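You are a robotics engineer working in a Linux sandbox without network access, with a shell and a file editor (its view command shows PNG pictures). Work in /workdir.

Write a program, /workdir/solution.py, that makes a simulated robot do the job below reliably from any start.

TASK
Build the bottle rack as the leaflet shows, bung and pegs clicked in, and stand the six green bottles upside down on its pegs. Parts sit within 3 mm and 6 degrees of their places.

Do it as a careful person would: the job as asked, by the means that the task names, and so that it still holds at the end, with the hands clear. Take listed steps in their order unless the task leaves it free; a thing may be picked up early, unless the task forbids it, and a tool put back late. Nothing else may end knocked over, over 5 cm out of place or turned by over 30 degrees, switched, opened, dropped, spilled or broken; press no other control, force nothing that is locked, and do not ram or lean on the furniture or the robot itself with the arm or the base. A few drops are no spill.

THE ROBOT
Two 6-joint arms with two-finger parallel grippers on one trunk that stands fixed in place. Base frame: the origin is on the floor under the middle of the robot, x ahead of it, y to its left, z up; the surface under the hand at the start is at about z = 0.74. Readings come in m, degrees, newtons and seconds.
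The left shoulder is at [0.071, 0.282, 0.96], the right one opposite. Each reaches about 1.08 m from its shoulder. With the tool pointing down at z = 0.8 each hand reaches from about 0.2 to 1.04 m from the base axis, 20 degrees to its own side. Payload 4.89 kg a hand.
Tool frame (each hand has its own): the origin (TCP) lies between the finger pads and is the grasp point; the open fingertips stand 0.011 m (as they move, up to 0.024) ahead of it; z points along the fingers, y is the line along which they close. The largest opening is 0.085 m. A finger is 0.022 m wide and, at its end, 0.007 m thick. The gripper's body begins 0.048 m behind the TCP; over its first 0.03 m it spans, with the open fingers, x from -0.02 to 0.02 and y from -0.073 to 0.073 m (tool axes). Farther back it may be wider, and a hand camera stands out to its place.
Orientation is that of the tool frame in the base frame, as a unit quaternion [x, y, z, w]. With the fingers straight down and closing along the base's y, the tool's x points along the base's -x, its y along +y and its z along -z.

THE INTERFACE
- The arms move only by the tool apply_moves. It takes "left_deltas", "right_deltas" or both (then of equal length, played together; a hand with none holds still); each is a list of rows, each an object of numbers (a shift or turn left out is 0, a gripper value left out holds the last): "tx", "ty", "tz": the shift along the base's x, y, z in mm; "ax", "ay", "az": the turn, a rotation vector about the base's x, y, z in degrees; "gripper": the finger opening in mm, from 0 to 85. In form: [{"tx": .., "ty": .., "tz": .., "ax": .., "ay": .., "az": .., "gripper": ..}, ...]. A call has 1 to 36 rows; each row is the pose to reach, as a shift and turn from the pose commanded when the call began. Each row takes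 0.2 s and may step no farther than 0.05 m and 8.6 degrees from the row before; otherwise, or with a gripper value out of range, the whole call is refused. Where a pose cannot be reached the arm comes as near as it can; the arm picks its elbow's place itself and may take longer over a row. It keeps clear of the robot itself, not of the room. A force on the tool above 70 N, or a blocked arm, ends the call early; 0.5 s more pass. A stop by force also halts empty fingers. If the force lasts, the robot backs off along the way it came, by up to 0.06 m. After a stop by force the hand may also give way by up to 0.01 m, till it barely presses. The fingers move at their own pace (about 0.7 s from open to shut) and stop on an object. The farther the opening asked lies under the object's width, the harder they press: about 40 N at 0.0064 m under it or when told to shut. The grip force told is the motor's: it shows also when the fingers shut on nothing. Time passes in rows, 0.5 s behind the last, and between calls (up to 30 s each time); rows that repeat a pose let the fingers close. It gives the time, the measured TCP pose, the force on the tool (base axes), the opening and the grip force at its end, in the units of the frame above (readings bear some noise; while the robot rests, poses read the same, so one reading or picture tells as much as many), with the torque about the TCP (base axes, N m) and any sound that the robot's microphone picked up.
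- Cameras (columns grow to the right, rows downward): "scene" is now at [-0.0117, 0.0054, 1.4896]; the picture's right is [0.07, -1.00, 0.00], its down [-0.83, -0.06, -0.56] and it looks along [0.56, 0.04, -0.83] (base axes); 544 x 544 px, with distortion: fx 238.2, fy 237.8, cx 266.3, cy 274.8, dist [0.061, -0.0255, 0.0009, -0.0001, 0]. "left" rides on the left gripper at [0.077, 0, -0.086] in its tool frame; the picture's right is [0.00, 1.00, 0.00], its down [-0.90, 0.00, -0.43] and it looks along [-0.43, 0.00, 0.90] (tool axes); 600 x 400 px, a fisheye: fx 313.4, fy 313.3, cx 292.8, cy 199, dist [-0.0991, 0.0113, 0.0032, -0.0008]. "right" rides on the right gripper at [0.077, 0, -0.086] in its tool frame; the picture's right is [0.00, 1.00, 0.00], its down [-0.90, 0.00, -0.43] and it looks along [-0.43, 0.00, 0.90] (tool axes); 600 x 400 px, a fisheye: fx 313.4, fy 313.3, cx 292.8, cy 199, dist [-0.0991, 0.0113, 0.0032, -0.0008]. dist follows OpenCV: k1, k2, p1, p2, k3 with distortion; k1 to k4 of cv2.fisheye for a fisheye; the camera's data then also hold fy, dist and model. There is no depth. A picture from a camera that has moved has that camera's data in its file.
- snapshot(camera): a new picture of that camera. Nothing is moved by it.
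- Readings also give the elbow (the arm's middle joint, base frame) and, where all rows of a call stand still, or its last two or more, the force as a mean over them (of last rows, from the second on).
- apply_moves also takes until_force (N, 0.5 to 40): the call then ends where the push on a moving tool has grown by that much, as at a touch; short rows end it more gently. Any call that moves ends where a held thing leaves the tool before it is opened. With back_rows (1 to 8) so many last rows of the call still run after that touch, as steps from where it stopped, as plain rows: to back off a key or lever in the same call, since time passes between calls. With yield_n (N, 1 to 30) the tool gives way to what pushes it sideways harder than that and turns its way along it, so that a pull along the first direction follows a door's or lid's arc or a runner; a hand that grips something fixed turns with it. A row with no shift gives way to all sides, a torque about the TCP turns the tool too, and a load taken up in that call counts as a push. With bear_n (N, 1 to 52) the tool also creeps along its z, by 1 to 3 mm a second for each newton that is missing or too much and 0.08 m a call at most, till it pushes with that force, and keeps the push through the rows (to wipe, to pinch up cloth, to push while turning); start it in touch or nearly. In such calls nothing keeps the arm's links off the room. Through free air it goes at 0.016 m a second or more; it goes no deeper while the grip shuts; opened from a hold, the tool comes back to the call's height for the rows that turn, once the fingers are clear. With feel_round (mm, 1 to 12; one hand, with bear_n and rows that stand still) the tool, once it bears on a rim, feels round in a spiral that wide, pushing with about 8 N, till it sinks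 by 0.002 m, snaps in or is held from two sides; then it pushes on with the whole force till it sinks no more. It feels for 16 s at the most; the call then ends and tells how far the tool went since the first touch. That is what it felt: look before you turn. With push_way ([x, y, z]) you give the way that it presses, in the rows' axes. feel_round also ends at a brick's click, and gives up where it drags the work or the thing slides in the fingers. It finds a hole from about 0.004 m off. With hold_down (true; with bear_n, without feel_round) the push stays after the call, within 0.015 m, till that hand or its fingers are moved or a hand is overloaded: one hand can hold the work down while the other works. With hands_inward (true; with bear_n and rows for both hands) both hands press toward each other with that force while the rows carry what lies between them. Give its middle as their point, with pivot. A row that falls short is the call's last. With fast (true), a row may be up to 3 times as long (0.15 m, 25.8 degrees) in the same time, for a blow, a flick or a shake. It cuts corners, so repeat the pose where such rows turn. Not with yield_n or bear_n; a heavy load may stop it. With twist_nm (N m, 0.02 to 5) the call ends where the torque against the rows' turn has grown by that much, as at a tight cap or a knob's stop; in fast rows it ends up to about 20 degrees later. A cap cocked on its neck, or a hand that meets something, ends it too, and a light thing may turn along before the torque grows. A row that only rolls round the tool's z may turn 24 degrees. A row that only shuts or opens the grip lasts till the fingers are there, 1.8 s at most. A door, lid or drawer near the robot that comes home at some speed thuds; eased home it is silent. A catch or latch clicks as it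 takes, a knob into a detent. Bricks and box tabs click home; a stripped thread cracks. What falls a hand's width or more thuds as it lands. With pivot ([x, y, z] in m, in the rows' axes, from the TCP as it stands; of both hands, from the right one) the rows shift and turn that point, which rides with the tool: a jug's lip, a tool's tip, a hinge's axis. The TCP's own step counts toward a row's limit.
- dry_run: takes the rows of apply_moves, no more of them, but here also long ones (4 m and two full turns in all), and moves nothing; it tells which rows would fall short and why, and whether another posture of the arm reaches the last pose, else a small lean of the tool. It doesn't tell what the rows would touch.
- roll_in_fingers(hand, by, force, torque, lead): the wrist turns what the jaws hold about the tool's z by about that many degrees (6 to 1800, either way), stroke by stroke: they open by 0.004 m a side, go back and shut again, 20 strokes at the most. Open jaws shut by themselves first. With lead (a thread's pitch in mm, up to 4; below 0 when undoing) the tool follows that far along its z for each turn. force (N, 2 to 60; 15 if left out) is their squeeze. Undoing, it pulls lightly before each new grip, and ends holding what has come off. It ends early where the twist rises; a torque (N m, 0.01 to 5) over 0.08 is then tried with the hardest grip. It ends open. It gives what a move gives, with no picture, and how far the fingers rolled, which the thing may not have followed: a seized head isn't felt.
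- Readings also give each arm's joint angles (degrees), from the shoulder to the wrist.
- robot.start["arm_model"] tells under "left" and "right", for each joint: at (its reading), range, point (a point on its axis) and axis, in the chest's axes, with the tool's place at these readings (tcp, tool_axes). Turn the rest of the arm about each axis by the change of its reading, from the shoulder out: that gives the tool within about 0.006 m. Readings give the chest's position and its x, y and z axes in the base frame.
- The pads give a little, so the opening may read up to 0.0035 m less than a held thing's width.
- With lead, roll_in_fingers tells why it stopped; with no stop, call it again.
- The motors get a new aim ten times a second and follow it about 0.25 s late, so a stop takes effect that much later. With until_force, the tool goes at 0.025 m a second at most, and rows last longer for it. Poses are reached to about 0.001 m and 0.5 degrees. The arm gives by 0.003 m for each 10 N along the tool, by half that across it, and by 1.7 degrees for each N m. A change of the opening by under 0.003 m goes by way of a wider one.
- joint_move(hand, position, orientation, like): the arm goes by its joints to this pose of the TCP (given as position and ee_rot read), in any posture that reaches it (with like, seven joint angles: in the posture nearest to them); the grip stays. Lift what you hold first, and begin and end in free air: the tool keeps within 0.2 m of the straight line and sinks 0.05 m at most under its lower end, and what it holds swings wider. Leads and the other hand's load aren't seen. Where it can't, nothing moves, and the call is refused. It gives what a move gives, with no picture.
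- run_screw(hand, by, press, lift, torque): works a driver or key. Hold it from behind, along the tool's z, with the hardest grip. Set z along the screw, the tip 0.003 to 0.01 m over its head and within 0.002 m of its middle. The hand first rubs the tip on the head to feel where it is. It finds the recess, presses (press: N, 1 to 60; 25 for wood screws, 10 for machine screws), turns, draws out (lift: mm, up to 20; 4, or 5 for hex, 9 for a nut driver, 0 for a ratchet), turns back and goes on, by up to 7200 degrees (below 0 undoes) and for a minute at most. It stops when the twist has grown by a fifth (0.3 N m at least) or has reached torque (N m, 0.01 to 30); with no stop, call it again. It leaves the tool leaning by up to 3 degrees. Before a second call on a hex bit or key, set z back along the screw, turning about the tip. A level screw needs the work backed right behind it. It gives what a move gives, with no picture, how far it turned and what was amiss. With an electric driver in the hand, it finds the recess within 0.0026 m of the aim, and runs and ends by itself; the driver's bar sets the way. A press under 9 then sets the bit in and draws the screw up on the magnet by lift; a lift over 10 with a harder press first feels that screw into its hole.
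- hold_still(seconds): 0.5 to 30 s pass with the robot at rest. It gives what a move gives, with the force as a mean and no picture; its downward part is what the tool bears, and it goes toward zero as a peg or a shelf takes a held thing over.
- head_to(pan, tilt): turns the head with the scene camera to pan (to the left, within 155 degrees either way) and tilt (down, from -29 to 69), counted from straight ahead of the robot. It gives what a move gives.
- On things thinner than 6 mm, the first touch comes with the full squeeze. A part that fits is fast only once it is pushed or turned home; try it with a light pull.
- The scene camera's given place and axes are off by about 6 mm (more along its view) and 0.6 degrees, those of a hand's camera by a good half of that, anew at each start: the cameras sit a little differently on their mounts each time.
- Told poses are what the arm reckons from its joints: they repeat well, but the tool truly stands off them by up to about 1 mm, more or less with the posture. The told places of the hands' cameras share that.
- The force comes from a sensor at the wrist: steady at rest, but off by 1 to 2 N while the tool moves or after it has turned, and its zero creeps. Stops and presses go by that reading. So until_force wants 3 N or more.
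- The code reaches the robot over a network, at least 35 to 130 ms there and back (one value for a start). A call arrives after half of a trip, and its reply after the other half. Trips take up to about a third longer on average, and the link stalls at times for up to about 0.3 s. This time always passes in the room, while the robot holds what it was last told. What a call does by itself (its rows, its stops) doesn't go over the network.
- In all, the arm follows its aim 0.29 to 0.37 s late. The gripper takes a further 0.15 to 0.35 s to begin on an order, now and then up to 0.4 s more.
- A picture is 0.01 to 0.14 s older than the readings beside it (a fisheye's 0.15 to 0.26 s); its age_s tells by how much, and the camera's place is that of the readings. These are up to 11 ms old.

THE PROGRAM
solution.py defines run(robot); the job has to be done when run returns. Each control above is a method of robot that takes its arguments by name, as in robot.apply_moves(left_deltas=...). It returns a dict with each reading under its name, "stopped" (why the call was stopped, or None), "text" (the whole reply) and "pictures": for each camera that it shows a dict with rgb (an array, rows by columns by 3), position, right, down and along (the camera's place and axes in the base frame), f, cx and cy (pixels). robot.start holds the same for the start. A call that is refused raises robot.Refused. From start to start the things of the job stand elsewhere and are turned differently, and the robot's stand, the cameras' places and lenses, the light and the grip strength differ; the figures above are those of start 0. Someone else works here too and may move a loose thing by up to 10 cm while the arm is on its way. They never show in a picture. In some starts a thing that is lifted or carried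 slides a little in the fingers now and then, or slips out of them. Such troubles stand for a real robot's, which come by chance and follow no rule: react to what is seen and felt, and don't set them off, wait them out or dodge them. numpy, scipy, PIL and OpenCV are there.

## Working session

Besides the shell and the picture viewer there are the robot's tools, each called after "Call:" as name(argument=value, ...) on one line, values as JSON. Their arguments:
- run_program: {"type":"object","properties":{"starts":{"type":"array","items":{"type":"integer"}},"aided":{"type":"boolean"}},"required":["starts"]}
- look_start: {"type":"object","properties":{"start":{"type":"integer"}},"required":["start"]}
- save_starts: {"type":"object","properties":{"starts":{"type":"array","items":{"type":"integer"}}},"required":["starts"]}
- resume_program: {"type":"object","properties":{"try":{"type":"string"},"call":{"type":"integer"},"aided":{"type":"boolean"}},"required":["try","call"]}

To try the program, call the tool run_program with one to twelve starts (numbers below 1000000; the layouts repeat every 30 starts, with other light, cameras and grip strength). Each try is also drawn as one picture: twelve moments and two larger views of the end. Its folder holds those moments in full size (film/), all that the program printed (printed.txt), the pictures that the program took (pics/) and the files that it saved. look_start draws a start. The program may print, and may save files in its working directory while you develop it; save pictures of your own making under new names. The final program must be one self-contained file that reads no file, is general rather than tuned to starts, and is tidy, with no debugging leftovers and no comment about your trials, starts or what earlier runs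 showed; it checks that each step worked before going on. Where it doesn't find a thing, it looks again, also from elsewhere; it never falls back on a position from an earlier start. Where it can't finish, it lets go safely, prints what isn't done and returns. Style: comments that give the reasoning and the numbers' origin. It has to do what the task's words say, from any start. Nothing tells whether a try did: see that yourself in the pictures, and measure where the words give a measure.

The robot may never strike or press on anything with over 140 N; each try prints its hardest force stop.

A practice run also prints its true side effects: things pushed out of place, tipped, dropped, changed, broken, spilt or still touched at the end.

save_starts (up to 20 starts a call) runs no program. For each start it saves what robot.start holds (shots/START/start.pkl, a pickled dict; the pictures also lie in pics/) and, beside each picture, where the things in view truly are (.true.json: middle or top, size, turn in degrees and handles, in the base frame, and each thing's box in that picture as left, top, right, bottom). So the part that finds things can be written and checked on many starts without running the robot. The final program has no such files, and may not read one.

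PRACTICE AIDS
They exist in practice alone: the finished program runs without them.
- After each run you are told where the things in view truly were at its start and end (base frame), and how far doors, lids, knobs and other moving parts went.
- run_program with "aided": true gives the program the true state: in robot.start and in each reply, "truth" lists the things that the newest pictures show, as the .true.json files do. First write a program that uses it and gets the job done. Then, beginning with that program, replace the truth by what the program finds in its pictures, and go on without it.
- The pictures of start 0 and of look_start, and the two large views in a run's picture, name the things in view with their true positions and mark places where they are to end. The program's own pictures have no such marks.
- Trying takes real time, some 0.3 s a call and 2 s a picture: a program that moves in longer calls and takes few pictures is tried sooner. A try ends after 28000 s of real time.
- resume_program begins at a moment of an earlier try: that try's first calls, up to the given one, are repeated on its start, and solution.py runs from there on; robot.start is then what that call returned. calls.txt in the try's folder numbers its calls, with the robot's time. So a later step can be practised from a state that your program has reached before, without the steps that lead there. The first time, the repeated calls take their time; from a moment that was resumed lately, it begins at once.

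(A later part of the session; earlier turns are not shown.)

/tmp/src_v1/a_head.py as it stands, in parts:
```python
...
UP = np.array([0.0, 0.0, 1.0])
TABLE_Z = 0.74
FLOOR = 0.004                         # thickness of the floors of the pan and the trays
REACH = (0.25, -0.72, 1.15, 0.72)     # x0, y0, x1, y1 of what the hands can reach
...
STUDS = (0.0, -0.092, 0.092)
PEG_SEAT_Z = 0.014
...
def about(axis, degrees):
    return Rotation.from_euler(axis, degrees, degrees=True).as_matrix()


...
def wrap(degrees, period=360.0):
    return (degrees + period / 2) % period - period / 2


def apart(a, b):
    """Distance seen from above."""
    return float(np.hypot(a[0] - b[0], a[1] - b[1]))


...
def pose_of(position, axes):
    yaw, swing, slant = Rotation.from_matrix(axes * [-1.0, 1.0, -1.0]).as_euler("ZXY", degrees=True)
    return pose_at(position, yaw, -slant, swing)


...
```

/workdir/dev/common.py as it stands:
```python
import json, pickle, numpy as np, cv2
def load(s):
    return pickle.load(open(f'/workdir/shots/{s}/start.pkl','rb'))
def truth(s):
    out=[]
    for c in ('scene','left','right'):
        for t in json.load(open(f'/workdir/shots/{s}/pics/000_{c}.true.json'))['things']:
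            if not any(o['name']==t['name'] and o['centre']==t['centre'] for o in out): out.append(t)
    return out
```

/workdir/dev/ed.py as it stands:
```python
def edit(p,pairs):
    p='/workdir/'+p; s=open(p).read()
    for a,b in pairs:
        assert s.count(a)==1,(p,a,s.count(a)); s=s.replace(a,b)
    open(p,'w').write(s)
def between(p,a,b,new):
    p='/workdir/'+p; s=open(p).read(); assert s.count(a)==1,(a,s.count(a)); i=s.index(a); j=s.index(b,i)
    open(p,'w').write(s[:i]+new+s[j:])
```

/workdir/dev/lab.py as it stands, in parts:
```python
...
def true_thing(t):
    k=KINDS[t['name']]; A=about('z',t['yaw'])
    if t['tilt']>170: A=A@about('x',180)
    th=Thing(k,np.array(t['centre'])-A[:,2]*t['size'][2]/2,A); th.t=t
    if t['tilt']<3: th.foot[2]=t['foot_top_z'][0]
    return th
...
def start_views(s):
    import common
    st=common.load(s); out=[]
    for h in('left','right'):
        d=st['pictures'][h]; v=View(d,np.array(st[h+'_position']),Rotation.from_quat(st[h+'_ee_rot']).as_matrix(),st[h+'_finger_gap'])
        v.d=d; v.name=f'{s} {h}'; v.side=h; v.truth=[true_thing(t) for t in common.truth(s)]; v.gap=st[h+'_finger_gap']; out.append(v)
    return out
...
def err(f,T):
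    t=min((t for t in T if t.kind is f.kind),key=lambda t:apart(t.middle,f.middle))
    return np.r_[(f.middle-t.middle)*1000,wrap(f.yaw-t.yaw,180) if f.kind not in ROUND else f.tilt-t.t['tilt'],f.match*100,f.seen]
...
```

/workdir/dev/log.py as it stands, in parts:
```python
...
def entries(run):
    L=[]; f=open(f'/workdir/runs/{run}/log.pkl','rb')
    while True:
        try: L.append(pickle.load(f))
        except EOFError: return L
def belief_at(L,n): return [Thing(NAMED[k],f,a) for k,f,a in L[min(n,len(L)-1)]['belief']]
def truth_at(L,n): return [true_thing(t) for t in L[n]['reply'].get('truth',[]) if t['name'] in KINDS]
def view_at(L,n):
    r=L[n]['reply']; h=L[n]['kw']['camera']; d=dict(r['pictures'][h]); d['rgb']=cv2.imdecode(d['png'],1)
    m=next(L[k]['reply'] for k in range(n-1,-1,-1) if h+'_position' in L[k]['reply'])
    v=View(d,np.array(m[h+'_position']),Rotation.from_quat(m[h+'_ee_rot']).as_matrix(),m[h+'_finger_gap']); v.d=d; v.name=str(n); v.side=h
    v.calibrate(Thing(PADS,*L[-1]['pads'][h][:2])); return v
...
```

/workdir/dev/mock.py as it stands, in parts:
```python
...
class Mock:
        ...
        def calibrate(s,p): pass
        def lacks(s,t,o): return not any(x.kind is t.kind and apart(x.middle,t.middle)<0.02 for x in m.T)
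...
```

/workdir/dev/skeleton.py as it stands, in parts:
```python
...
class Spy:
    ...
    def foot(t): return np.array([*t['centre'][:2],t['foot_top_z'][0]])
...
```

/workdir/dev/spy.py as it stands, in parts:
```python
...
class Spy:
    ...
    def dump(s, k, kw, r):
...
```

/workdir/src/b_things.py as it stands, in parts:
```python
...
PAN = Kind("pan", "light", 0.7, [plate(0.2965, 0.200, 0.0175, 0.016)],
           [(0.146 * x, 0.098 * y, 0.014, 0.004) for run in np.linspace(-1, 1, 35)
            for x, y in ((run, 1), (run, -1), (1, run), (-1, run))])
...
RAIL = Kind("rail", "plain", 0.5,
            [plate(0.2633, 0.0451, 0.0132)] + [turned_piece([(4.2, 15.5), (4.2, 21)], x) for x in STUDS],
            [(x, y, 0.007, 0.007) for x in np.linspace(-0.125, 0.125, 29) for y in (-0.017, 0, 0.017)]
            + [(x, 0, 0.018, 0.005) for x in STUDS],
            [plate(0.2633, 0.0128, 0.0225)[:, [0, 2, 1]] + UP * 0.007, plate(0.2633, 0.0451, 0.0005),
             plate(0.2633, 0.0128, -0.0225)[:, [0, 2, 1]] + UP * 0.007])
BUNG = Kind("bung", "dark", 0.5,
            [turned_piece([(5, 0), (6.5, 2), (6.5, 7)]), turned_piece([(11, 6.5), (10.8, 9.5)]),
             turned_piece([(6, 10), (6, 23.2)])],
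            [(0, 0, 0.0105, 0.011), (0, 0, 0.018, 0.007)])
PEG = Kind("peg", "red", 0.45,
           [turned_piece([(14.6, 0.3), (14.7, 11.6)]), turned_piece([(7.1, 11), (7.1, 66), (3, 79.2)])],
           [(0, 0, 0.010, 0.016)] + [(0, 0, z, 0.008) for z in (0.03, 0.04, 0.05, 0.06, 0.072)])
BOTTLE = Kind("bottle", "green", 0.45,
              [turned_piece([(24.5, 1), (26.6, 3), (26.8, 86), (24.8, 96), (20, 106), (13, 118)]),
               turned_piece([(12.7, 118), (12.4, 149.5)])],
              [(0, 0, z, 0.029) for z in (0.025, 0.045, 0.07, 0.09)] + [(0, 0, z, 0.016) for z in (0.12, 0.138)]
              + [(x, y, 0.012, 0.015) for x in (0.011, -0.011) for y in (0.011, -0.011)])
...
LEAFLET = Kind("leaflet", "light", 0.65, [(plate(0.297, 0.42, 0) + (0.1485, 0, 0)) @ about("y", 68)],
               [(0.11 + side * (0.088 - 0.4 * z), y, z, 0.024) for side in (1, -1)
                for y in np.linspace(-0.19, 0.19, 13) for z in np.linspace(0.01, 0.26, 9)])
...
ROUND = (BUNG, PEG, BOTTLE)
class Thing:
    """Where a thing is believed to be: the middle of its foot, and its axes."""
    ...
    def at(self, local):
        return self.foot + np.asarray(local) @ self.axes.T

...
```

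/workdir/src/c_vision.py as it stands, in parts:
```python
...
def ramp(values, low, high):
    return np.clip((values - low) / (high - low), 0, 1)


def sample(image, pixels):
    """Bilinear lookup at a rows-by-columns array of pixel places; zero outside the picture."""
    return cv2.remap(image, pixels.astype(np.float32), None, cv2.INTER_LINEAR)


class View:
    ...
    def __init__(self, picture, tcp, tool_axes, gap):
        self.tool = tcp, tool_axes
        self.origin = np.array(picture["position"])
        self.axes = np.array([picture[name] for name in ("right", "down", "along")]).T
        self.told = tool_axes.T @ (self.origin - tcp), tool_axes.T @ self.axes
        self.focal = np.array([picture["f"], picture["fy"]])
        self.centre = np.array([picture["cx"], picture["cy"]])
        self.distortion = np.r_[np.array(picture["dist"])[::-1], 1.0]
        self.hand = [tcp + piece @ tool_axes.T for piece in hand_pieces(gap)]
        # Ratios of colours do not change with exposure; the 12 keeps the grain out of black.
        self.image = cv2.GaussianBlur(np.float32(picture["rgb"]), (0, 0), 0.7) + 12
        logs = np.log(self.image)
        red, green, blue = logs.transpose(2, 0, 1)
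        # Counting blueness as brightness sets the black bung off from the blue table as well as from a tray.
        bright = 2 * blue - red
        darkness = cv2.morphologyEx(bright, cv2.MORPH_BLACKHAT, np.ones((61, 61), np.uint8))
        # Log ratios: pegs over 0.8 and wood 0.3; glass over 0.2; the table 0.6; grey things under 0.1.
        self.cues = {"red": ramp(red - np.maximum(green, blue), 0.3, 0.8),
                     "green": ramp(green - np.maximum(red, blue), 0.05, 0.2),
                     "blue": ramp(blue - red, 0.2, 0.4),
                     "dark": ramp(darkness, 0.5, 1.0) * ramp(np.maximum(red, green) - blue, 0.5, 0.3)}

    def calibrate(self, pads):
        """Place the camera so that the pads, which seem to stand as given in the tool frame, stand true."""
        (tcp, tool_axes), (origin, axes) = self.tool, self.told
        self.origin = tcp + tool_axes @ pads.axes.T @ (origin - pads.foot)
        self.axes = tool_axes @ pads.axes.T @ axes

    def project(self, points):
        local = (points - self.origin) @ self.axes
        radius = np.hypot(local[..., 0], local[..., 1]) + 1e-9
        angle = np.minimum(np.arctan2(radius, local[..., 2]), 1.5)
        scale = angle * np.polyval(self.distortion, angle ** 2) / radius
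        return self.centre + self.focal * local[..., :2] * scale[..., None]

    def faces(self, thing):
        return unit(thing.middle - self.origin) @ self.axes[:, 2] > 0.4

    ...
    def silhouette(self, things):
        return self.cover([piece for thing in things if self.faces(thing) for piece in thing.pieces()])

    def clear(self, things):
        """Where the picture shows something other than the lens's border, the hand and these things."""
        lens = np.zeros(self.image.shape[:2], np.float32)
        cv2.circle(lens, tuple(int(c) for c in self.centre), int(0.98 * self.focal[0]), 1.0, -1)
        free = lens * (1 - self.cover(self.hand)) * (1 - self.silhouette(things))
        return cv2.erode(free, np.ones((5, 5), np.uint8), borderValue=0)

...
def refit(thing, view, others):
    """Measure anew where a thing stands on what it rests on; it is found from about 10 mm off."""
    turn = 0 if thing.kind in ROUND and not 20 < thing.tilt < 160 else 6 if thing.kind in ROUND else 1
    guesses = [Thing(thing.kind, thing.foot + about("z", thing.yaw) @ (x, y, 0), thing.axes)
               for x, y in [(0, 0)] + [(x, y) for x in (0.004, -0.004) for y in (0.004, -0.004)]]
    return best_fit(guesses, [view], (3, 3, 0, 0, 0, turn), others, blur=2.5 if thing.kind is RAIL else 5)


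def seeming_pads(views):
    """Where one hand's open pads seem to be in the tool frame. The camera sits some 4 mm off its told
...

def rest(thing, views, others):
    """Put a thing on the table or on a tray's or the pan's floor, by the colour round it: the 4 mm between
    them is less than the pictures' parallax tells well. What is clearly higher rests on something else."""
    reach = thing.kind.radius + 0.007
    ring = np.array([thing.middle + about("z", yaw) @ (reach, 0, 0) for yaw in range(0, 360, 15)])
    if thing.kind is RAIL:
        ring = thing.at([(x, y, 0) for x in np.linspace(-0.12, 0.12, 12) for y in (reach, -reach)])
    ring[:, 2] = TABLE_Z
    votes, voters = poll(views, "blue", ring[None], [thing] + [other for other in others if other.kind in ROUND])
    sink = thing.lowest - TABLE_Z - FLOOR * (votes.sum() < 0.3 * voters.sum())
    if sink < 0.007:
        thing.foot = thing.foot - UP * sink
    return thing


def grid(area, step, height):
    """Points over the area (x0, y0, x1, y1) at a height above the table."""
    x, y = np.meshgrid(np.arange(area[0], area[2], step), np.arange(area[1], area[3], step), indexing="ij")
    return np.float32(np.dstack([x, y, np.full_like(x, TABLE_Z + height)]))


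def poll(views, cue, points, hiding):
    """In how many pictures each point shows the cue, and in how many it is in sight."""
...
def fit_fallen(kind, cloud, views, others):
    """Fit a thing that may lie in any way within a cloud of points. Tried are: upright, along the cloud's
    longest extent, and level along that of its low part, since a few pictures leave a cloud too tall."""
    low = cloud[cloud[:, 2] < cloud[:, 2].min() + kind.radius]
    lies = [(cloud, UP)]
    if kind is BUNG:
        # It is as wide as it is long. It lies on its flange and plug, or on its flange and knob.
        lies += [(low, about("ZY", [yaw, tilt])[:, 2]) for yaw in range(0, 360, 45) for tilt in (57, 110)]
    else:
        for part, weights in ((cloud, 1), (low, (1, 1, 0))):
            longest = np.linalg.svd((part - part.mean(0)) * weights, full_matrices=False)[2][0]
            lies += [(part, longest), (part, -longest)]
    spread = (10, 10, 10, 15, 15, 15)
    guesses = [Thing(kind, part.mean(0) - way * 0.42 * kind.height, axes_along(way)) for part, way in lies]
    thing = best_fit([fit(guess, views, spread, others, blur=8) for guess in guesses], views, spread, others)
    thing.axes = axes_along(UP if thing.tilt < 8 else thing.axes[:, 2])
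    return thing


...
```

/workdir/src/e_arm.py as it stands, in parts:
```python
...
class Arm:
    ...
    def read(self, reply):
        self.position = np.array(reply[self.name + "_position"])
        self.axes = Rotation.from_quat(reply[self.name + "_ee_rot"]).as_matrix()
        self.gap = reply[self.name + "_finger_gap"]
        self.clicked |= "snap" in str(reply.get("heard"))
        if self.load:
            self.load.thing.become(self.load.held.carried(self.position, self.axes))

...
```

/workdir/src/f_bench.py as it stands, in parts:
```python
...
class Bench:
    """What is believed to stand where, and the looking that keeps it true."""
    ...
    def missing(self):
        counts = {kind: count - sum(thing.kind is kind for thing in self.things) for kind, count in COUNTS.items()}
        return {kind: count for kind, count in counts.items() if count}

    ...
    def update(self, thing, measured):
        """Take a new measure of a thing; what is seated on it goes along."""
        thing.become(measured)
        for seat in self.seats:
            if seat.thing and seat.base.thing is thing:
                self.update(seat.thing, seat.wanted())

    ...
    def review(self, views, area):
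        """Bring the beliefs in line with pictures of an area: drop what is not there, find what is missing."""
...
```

```bash
cd /workdir && cat > /tmp/a.py <<'E'
exec(open('/workdir/dev/lab.py').read())
R={0:[],1:[]}
for s in range(110):
    for v in start_views(s):
        r,g,b=np.log(v.image).transpose(2,0,1); B=b-r; RO=[t for t in v.truth if t.kind in ROUND]; c=v.clear(RO)
        w=np.median(B[g>=np.percentile(g,90)]); t=np.percentile(B,90); t2=np.percentile(B,97)
        lit=(g>np.percentile(g,35)); w2=np.percentile(B[lit&(B<t2-0.3)],85) if (lit&(B<t2-0.3)).any() else 0
        pan=(v.silhouette(v.truth[:1])*c)>0; wp=np.median(B[pan])
        for x in RO:
            if not v.faces(x): continue
            ring=np.array([x.middle+about('z',y)@(x.kind.radius+.007,0,0) for y in range(0,360,15)]); ring[:,2]=.74; u=v.project(ring[None]); ok=sample(c,u)>.5
            if ok.sum()>8: m=np.percentile(sample(B,u)[ok],70); R[int(x.foot[2]>.742)].append((m,m-w,m-t,m-t2,m-w2,m-wp,(m-w)/(t-w),(m-wp)/(t-wp)))
print('raw -bright -t90 -t97 -w2 -pan rel relpan')
print('table',np.percentile(R[0],[0,1,3,10,50],axis=0)); print('tray',np.percentile(R[1],[50,90,97,99,100],axis=0))
E
python /tmp/a.py
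```

```text
raw -bright -t90 -t97 -w2 -pan rel relpan
table [[-0.03  0.07 -0.41 -0.49 -0.01  0.08  0.2   0.2 ]
 [ 0.09  0.2  -0.3  -0.37  0.11  0.2   0.4   0.44]
 [ 0.16  0.27 -0.23 -0.31  0.19  0.31  0.59  0.6 ]
 [ 0.24  0.35 -0.14 -0.22  0.26  0.37  0.72  0.74]
 [ 0.42  0.49 -0.   -0.06  0.41  0.51  0.99  0.99]]
tray [[-0.03  0.04 -0.44 -0.49 -0.01  0.06  0.08  0.12]
 [ 0.11  0.19 -0.31 -0.37  0.1   0.19  0.35  0.36]
 [ 0.19  0.29 -0.21 -0.28  0.19  0.27  0.53  0.51]
 [ 0.3   0.45 -0.14 -0.22  0.27  0.42  0.71  0.72]
 [ 0.44  0.51 -0.05 -0.11  0.37  0.52  0.87  0.88]]
```

```bash
cd /workdir && cat > dev/reg.py <<'E'
"""vision regression on logged runs: reg.py survey|hover [gain=1] [runs=pattern]"""
exec(open('/workdir/dev/log.py').read().split("if __name__")[0])
import common,os
A=dict(gain='1',runs='01[68]_*'); A.update(x.split('=') for x in sys.argv[2:]); GAIN=float(A['gain'])
def small(run):
    f=f'/tmp/small_{run}.pkl'
    if not os.path.exists(f): pickle.dump(entries(run)[:345],open(f,'wb'))
    L=pickle.load(open(f,'rb'))
    if GAIN!=1:
        for e in L:
            for p in e['reply']['pictures'].values(): p['png']=cv2.imencode('.bmp',np.uint8(np.clip(cv2.imdecode(p['png'],1)*GAIN,0,255)))[1]
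    return L
runs=[r.split('/')[-1] for r in sorted(glob.glob('/workdir/runs/'+A['runs']))]; rng=np.random.default_rng(0); S={}
def note(k,run,n,e): S.setdefault(k,[]).append((run[4:],n,e))
for run in runs:
    if GAIN>1 and run.endswith('t12'): continue
    L=small(run)
    if sys.argv[1]=='survey':
        V=[view_at(L,n) for n in range(15) if L[n]['call']=='snapshot']; T=[true_thing(t) for t in common.truth(int(run.split('start')[1])%30)]
        for h in('left','right'):
            p=seeming_pads([v for v in V if v.side==h]); note('pads',run,h,np.r_[(p.foot-L[-1]['pads'][h][0])*1000,0,p.match*100,p.seen])
            for v in V:
                if v.side==h: v.calibrate(p)
        b=Bench([]); b.review(V,REACH)
        if b.missing(): print(run,'missing',[k.name for k in b.missing()])
        if b.pan.thing and abs(wrap(b.pan.thing.yaw-T[0].yaw))>5: print(run,'PAN YAW')
        for t in b.things:
            if t.kind is not LEAFLET: note(t.kind.name,run,0,err(t,T))
    else:
        for e in L[:-1]:
            n=e['n']; st=e['stack']
            if e['call']!='snapshot' or 'approach' not in st or 'set_down' in st: continue
            v=view_at(L,n); T=truth_at(L,n); B=belief_at(L,n+1); held=B[e['loads'][v.side]] if v.side in e['loads'] else None
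            if held:
                h=min((t for t in T if t.kind is held.kind),key=lambda t:np.linalg.norm(t.middle-held.middle)); T.remove(h)
                kinds=[{BUNG:PAN,RAIL:PAN,PEG:RAIL,BOTTLE:PEG}[held.kind]]
            else: kinds=[BUNG,PEG,RAIL,BOTTLE]
            t=min((t for t in T if t.kind in kinds),key=lambda t:min(apart(t.at((x,0,0)),v.tool[0]) for x in(STUDS if t.kind is RAIL and held else [0])),default=None)
            if t is None or t.t['tilt']>0 or t.kind is BUNG and t.foot[2]>.745: continue
            g=Thing(t.kind,t.foot+np.r_[rng.normal(0,0.002,2),0],t.axes); O=[o for o in T if o is not t]+([held] if held else [])
            f=refit(g,v,O); Y=about('z',pose_of(*v.tool)[3]); loc=(np.r_[v.tool[0][:2],t.foot[2]]-t.foot)@t.axes
            note(t.kind.name+(' under '+held.kind.name if held else ''),run,n,np.r_[Y.T@(f.at(loc)-t.at(loc))*1000,wrap(f.yaw-t.yaw),f.match*100,f.seen])
            for o in T:
                if o.kind in ROUND and o.t['tilt']==0 and o.foot[2]<0.75 and apart(o.foot,v.tool[0])<.3 and o is not t and v.lacks(o,[x for x in O+[t] if x is not o]): print('   lacks',run,n,o.kind.name)
for k,R in S.items():
    E=np.array([r[2] for r in R]); o=np.argsort(E[:,4])[:3]; w=np.argsort(-np.abs(E[:,:3]).max(1))[:2]
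    print(k.ljust(17),len(E),'mean',E.mean(0)[:5].round(1),'sd',E.std(0)[:4].round(1),'| worst',*['%s:%s %s'%(R[i][0][5:],R[i][1],E[i,:4].round(1)) for i in w],'| low',*['%s:%s %d'%(R[i][0][5:],R[i][1],E[i,4]) for i in o])
E
export OMP_NUM_THREADS=1; (time python dev/reg.py survey) 2>&1 | tail -14; python dev/reg.py hover
```

```text
Still running in the background as job /tmp/bash_jobs.1000/f26738d79823 (pid 6450).
```

```bash
cat /tmp/bash_jobs.1000/f26738d79823/stdout /tmp/bash_jobs.1000/f26738d79823/stderr
```

```text
(no output)
```

```bash
cat /tmp/bash_jobs.1000/f26738d79823/stdout /tmp/bash_jobs.1000/f26738d79823/stderr
```

```text
pads              28 mean [ 0.   0.   0.   0.  97.7] sd [0. 0. 0. 0.] | worst 0:left [0. 0. 0. 0.] 0:right [0. 0. 0. 0.] | low 7:left 91 2:left 91 5:left 93
bottle            84 mean [-0.9 -0.4 -0.9  0.  72.8] sd [1.5 0.7 0.7 0. ] | worst 6:0 [-4.  -1.3 -1.   0. ] 8:0 [-3.9 -1.  -1.   0. ] | low 12:0 47 12:0 47 12:0 54
peg               84 mean [-1.1 -0.4 -0.2 -0.  72.7] sd [1.4 0.8 1.  0.3] | worst 4:0 [-1.4 -0.7 -5.3 -3. ] 6:0 [-4.3  1.1 -0.3  0. ] | low 15:0 49 11:0 50 4:0 52
pan               14 mean [-1.8 -0.6 -0.  -0.1  0. ] sd [1.2 0.7 0.  0.3] | worst 6:0 [-3.8  0.2 -0.  -0.5] 12:0 [-3.4 -0.8 -0.  -0.4] | low 0:0 0 10:0 0 13:0 0
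rail              28 mean [-1.6 -0.4 -0.5 -0.1 69.5] sd [1.3 0.8 0.  0.2] | worst 8:0 [-4.3  0.3 -0.5 -0.2] 6:0 [-4.   0.3 -0.5 -0.3] | low 25:0 61 10:0 62 3:0 62
bung              14 mean [-1.  -0.8  0.   0.  75. ] sd [1.2 1.  0.  0. ] | worst 10:0 [ 0.1 -3.6  0.   0. ] 8:0 [-3.5  0.5  0.   0. ] | low 12:0 64 13:0 69 3:0 69

real	10m43.126s
user	10m36.090s
sys	0m4.932s
bung              17 mean [-0.6 -0.1  0.   0.  93.2] sd [0.6 0.4 0.  0. ] | worst 7:16 [-1.4 -0.3  0.   0. ] 5:16 [-1.4 -0.2  0.   0. ] | low 2:123 79 2:16 80 8:16 82
pan under bung    14 mean [ -0.3   0.    0.   -0.2 100. ] sd [0.7 0.4 0.  0.3] | worst 8:21 [-1.7  0.8  0.  -0.2] 10:55 [-1.1 -0.2  0.  -0.7] | low 0:21 99 10:21 100 10:44 100
rail              25 mean [ 0.1 -0.2  0.  -0.1 83.7] sd [0.9 0.6 0.  0.3] | worst 2:57 [ 0.5 -2.3  0.   0. ] 8:42 [-2.3  0.6  0.   0.2] | low 12:28 69 12:41 70 12:59 74
pan under rail    20 mean [-0.5 -0.5  0.  -0.  99.9] sd [0.8 1.3 0.  0.3] | worst 0:51 [-0.8  3.5  0.  -0.2] 25:58 [-0.7 -2.6  0.   0.3] | low 0:32 99 12:46 99 12:64 99
peg               73 mean [-0.  -0.1  0.   0.  93.3] sd [0.7 0.4 0.  0. ] | worst 0:115 [ 1.6 -0.4  0.   0. ] 0:104 [ 1.4 -0.2  0.   0. ] | low 13:179 76 13:127 80 13:110 80
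rail under peg    99 mean [-0.5 -0.3 -0.  -0.  77.9] sd [1.  0.7 0.  0.3] | worst 25:128 [ 0.4 -2.5  0.   0.2] 8:65 [-2.5  0.9  0.  -0.2] | low 11:201 56 3:71 59 15:177 60
bottle            71 mean [ 0.1 -0.   0.   0.  70.6] sd [0.9 0.4 0.  0. ] | worst 25:166 [ 2.7 -0.3  0.   0. ] 3:291 [-2.1  0.1  0.   0. ] | low 12:167 29 12:296 31 12:244 33
peg under bottle  38 mean [-0.5 -0.7  0.   0.  96.5] sd [0.7 0.6 0.  0. ] | worst 0:213 [-0.6 -2.2  0.   0. ] 8:199 [-2.  0.  0.  0.] | low 3:281 86 3:201 93 0:291 93
```

```bash
cd /workdir && grep -l "left the tool\|slip" runs/*/printed.txt | head -20; for r in runs/014_start0 runs/015_start*; do echo $r; grep -n -i -B3 "left the tool\|held thing" $r/printed.txt | cut -c1-230 | head -10; done; cat > /tmp/a.py <<'E'
exec(open('/workdir/dev/log.py').read().split("if __name__")[0])
for run in ('016_start7','016_start10','018_start5'):
    L=pickle.load(open(f'/tmp/small_{run}.pkl','rb'))
    for e in L:
        s=e['reply'].get('stopped') or ''
        if 'left the tool' in s:
            g=max(k for k in range(e['n']) if 'grip' in L[k]['stack']); print(run,e['n'],s[:100],len(e['kw']['right_deltas']))
            for k in range(g,e['n']+1):
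                r=L[k]['reply']
                if 'right_position' in r: print('   ',r['time_s'],r['right_position'])
E
python /tmp/a.py
```

```text
runs/015_start14/printed.txt
runs/015_start19/printed.txt
runs/015_start9/printed.txt
runs/016_start10/printed.txt
runs/016_start7/printed.txt
runs/018_start11/printed.txt
runs/018_start12/printed.txt
runs/018_start15/printed.txt
runs/018_start2/printed.txt
runs/018_start4/printed.txt
runs/018_start5/printed.txt
runs/018_start6/printed.txt
runs/018_start8/printed.txt
runs/014_start0
runs/015_start1
runs/015_start14
1-  !SLID call 39 66.1 right drain bung tool [ 0.5 -0.8  2.2] world [-0.2 -0.9 -2.2] tilt 0 at [0.649, 0.125, 0.767] gap 0.0128 tcp [0.6494, 0.1264, 0.8319] [0.6496, 0.1254, 0.7931]
2-rail [0.744, 0.767] 0
3-  !SLID call 68 113.3 right peg rail tool [ 0.3  0.3 42.4] world [ -0.3  -0.6 -42.4] tilt 0 at [0.69, 0.07, 0.755] gap 0.0 tcp [0.6345, -0.2244, 0.822] [0.6906, 0.0701, 0.8144]
4:  !TEXT call 68 ['stopped in row 16 (right hand): the held thing left the tool; the commanded pose is now the measured one']
runs/015_start19
runs/015_start9
3-rail [0.744, 0.767] 0
4-  !SLID call 164 286.3 left stubby beer bottle tool [ 2.4 -0.2  2.7] world [-0.7  0.3 -3.6] tilt 0 at [0.383, 0.465, 0.864] gap 0.0256 tcp [0.3828, 0.4647, 0.8904] [0.3835, 0.4645, 0.939]
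5-  !SLID call 165 288.4 left stubby beer bottle tool [106.7  31.1 127.6] world [ -15.5   40.5 -163.6] tilt 0 at [0.385, 0.457, 0.819] gap 0.0 tcp [0.3835, 0.4645, 0.939] [0.4017, 0.4159, 1.0576]
6:  !TEXT call 165 ['stopped in row 8 (left hand): the held thing left the tool; the commanded pose is now the measured one']
016_start7 135 stopped in row 8 (right hand): the held thing left the tool; the commanded pose is now the measured  17
    293.3 [0.5581, -0.4117, 0.8006]
    295.0 [0.5584, -0.4119, 0.8654]
    297.2 [0.5987, -0.2577, 0.9258]
016_start10 66 stopped in row 15 (right hand): the held thing left the tool; the commanded pose is now the measured 21
    158.4 [0.6851, -0.2483, 0.7721]
    160.0 [0.6847, -0.2483, 0.822]
    163.7 [0.76, -0.0785, 0.948]
018_start5 20 stopped in row 11 (right hand): the held thing left the tool; the commanded pose is now the measured 12
    58.2 [0.5371, -0.3317, 0.7811]
    59.5 [0.5374, -0.3313, 0.8209]
    62.1 [0.6433, -0.0382, 0.831]
```

```bash
cd /workdir && rm -rf /tmp/src_v2; cp -r src /tmp/src_v2; python - <<'E'
exec(open('dev/ed.py').read())
between('src/c_vision.py','        logs = np.log(self.image)\n','    def calibrate','''        red, green, blue = np.log(self.image).transpose(2, 0, 1)
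        # Warm or cool light leaves this measure alone: glass has 0.45, pegs -0.45, all else within 0.1 of zero.
        greenness = green - (red + blue) / 2
        # This one it shifts, so the table's blue is told halfway between the brightest parts and the bluest.
        blueness = blue - red
        divide = (np.median(blueness[green >= np.percentile(green, 90)]) + np.percentile(blueness, 92)) / 2
        # Counting blueness as brightness sets the black bung off from the table as well as from a tray.
        # From close by, the bung and its shadow span up to 80 pixels.
        darkness = cv2.morphologyEx(blue + blueness, cv2.MORPH_BLACKHAT, np.ones((81, 81), np.uint8))
        self.cues = {"red": ramp(-greenness, 0.12, 0.35),
                     "green": ramp(np.minimum(greenness, green - blue), 0.1, 0.25),
                     "blue": np.float32(blueness > divide),
                     "dark": ramp(darkness, 0.5, 1.0) * ramp(np.maximum(red, green) - blue, 0.5, 0.3)}

''')
between('src/c_vision.py','def rest(','def grid(','''def rest(thing, views, others):
    """Put a thing on the table or on a tray's or the pan's floor, by the colour round it, or on a rail that it
    stands over. Parallax tells a height to 2 % of the distance; what is higher than that rests on something else."""
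    reach = thing.kind.radius + 0.007
    ring = np.array([thing.middle + about("z", yaw) @ (reach, 0, 0) for yaw in range(0, 360, 15)])
    if thing.kind is RAIL:
        ring = thing.at([(x, y, 0) for x in np.linspace(-0.12, 0.12, 12) for y in (reach, -reach)])
    ring[:, 2] = TABLE_Z
    votes, voters = poll(views, "blue", ring[None], [thing] + [other for other in others if other.kind in ROUND])
    floor = TABLE_Z + FLOOR * (votes.sum() < 0.4 * voters.sum())
    for rail in others:
        if rail.kind is RAIL and rail.tilt < 1 and all(abs((thing.middle - rail.foot) @ rail.axes)[:2] < (0.13, 0.022)):
            floor = rail.foot[2] + PEG_SEAT_Z
    if thing.lowest - floor < 0.02 * min(np.linalg.norm(view.origin - thing.middle) for view in views):
        thing.foot = thing.foot + UP * (floor - thing.lowest)
    return thing


''')
edit('src/c_vision.py',[('''        if rail.kind is RAIL and rail.tilt < 1 and all(abs((thing.middle - rail.foot) @ rail.axes)[:2] < (0.13, 0.022)):
''','''        over = all(abs((thing.middle - rail.foot) @ rail.axes)[:2] < (0.13, 0.022))
        if over and rail.kind is RAIL and rail.tilt < 1 and (thing.kind is BUNG or thing.tilt < 1):
'''),
('''        # It is as wide as it is long. It lies on its flange and plug, or on its flange and knob.
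        lies += [(low, about("ZY", [yaw, tilt])[:, 2]) for yaw in range(0, 360, 45) for tilt in (57, 110)]
''','''        # It is as wide as it is long. It lies on its flange and plug, on its flange and knob, or on its knob.
        lies += [(low, about("ZY", [yaw, tilt])[:, 2]) for yaw in range(0, 360, 45) for tilt in (57, 108)]
        lies += [(cloud, -UP)]
''')])
E
export OMP_NUM_THREADS=1; python dev/reg.py hover > /tmp/h1.txt & python dev/reg.py hover gain=2 > /tmp/h2.txt; wait; cat /tmp/h1.txt; echo; cat /tmp/h2.txt
```

```text
bung              17 mean [-0.6 -0.1  0.   0.  93.5] sd [0.6 0.4 0.  0. ] | worst 7:16 [-1.4 -0.3  0.   0. ] 5:16 [-1.4 -0.2  0.   0. ] | low 2:123 79 2:16 80 8:16 83
pan under bung    14 mean [ -0.3   0.    0.   -0.2 100. ] sd [0.7 0.4 0.  0.3] | worst 8:21 [-1.7  0.8  0.  -0.2] 10:55 [-1.1 -0.2  0.  -0.7] | low 0:21 99 10:21 100 10:44 100
rail              25 mean [ 0.1 -0.2  0.  -0.1 83.7] sd [0.9 0.6 0.  0.3] | worst 2:57 [ 0.5 -2.3  0.   0. ] 8:42 [-2.3  0.6  0.   0.2] | low 12:28 69 12:41 70 12:59 74
pan under rail    20 mean [-0.5 -0.5  0.  -0.  99.9] sd [0.8 1.3 0.  0.3] | worst 0:51 [-0.8  3.5  0.  -0.2] 25:58 [-0.7 -2.6  0.   0.3] | low 0:32 99 12:46 99 12:64 99
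peg               73 mean [-0.2 -0.1  0.   0.  97.1] sd [0.7 0.4 0.  0. ] | worst 0:115 [ 1.5 -0.4  0.   0. ] 11:208 [-1.5 -0.5  0.   0. ] | low 12:111 86 12:88 86 12:155 88
rail under peg    99 mean [-0.5 -0.3 -0.  -0.  77.9] sd [1.  0.7 0.  0.3] | worst 25:128 [ 0.4 -2.5  0.   0.2] 8:65 [-2.5  0.9  0.  -0.2] | low 11:201 56 3:71 59 15:177 60
bottle            71 mean [-0.   0.   0.   0.  76.5] sd [0.8 0.5 0.  0. ] | worst 25:166 [ 2.3 -0.1  0.   0. ] 3:291 [-2.2  0.1  0.   0. ] | low 12:296 59 12:244 60 12:167 61
peg under bottle  38 mean [-0.6 -0.7  0.   0.  95.4] sd [0.8 0.6 0.  0. ] | worst 0:213 [-1.2 -2.3  0.   0. ] 8:199 [-2.  0.  0.  0.] | low 3:281 86 25:283 91 3:201 92

bung              16 mean [-0.6 -0.1  0.   0.  92.1] sd [0.6 0.4 0.  0. ] | worst 7:16 [-1.5 -0.3  0.   0. ] 5:16 [-1.4 -0.2  0.   0. ] | low 2:123 78 2:16 79 6:16 84
pan under bung    13 mean [-0.4  0.   0.  -0.1 99.4] sd [0.7 0.4 0.  0.4] | worst 8:21 [-1.7  0.8  0.  -0.2] 10:55 [-1.3 -0.1  0.  -0.7] | low 3:21 93 0:21 99 10:44 100
rail              22 mean [ 0.2 -0.2 -0.  -0.1 85.5] sd [0.8 0.6 0.  0.2] | worst 2:57 [ 0.5 -2.2  0.   0. ] 25:53 [ 2.  -0.5  0.  -0.2] | low 8:42 74 11:46 76 2:134 77
pan under rail    18 mean [-0.8 -0.5  0.  -0.1 97.1] sd [1.  1.3 0.  0.3] | worst 0:51 [-0.9  3.4  0.  -0.2] 8:47 [-2.6  0.   0.  -0.2] | low 3:52 78 3:33 83 15:43 93
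peg               66 mean [-0.3 -0.1  0.   0.  85.3] sd [0.8 0.4 0.  0. ] | worst 11:208 [-1.9 -0.2  0.   0. ] 15:132 [-1.7  0.7  0.   0. ] | low 11:208 45 15:143 51 2:272 54
rail under peg    92 mean [-0.4 -0.3 -0.  -0.  77.3] sd [1.  0.7 0.  0.3] | worst 15:114 [-2.9  1.3  0.   0.3] 8:65 [-2.6  0.9  0.  -0.2] | low 7:102 60 15:177 60 13:173 60
bottle            64 mean [ 0.  -0.   0.   0.  74.8] sd [0.9 0.5 0.  0. ] | worst 25:166 [ 2.5 -0.1  0.   0. ] 3:291 [-2.2  0.   0.   0. ] | low 11:300 48 11:271 57 11:245 66
peg under bottle  38 mean [-0.6 -0.7  0.   0.  82.1] sd [0.9 0.6 0.  0. ] | worst 0:213 [-0.7 -2.1  0.   0. ] 8:199 [-2.   0.1  0.   0. ] | low 3:281 55 3:227 61 3:201 62
```

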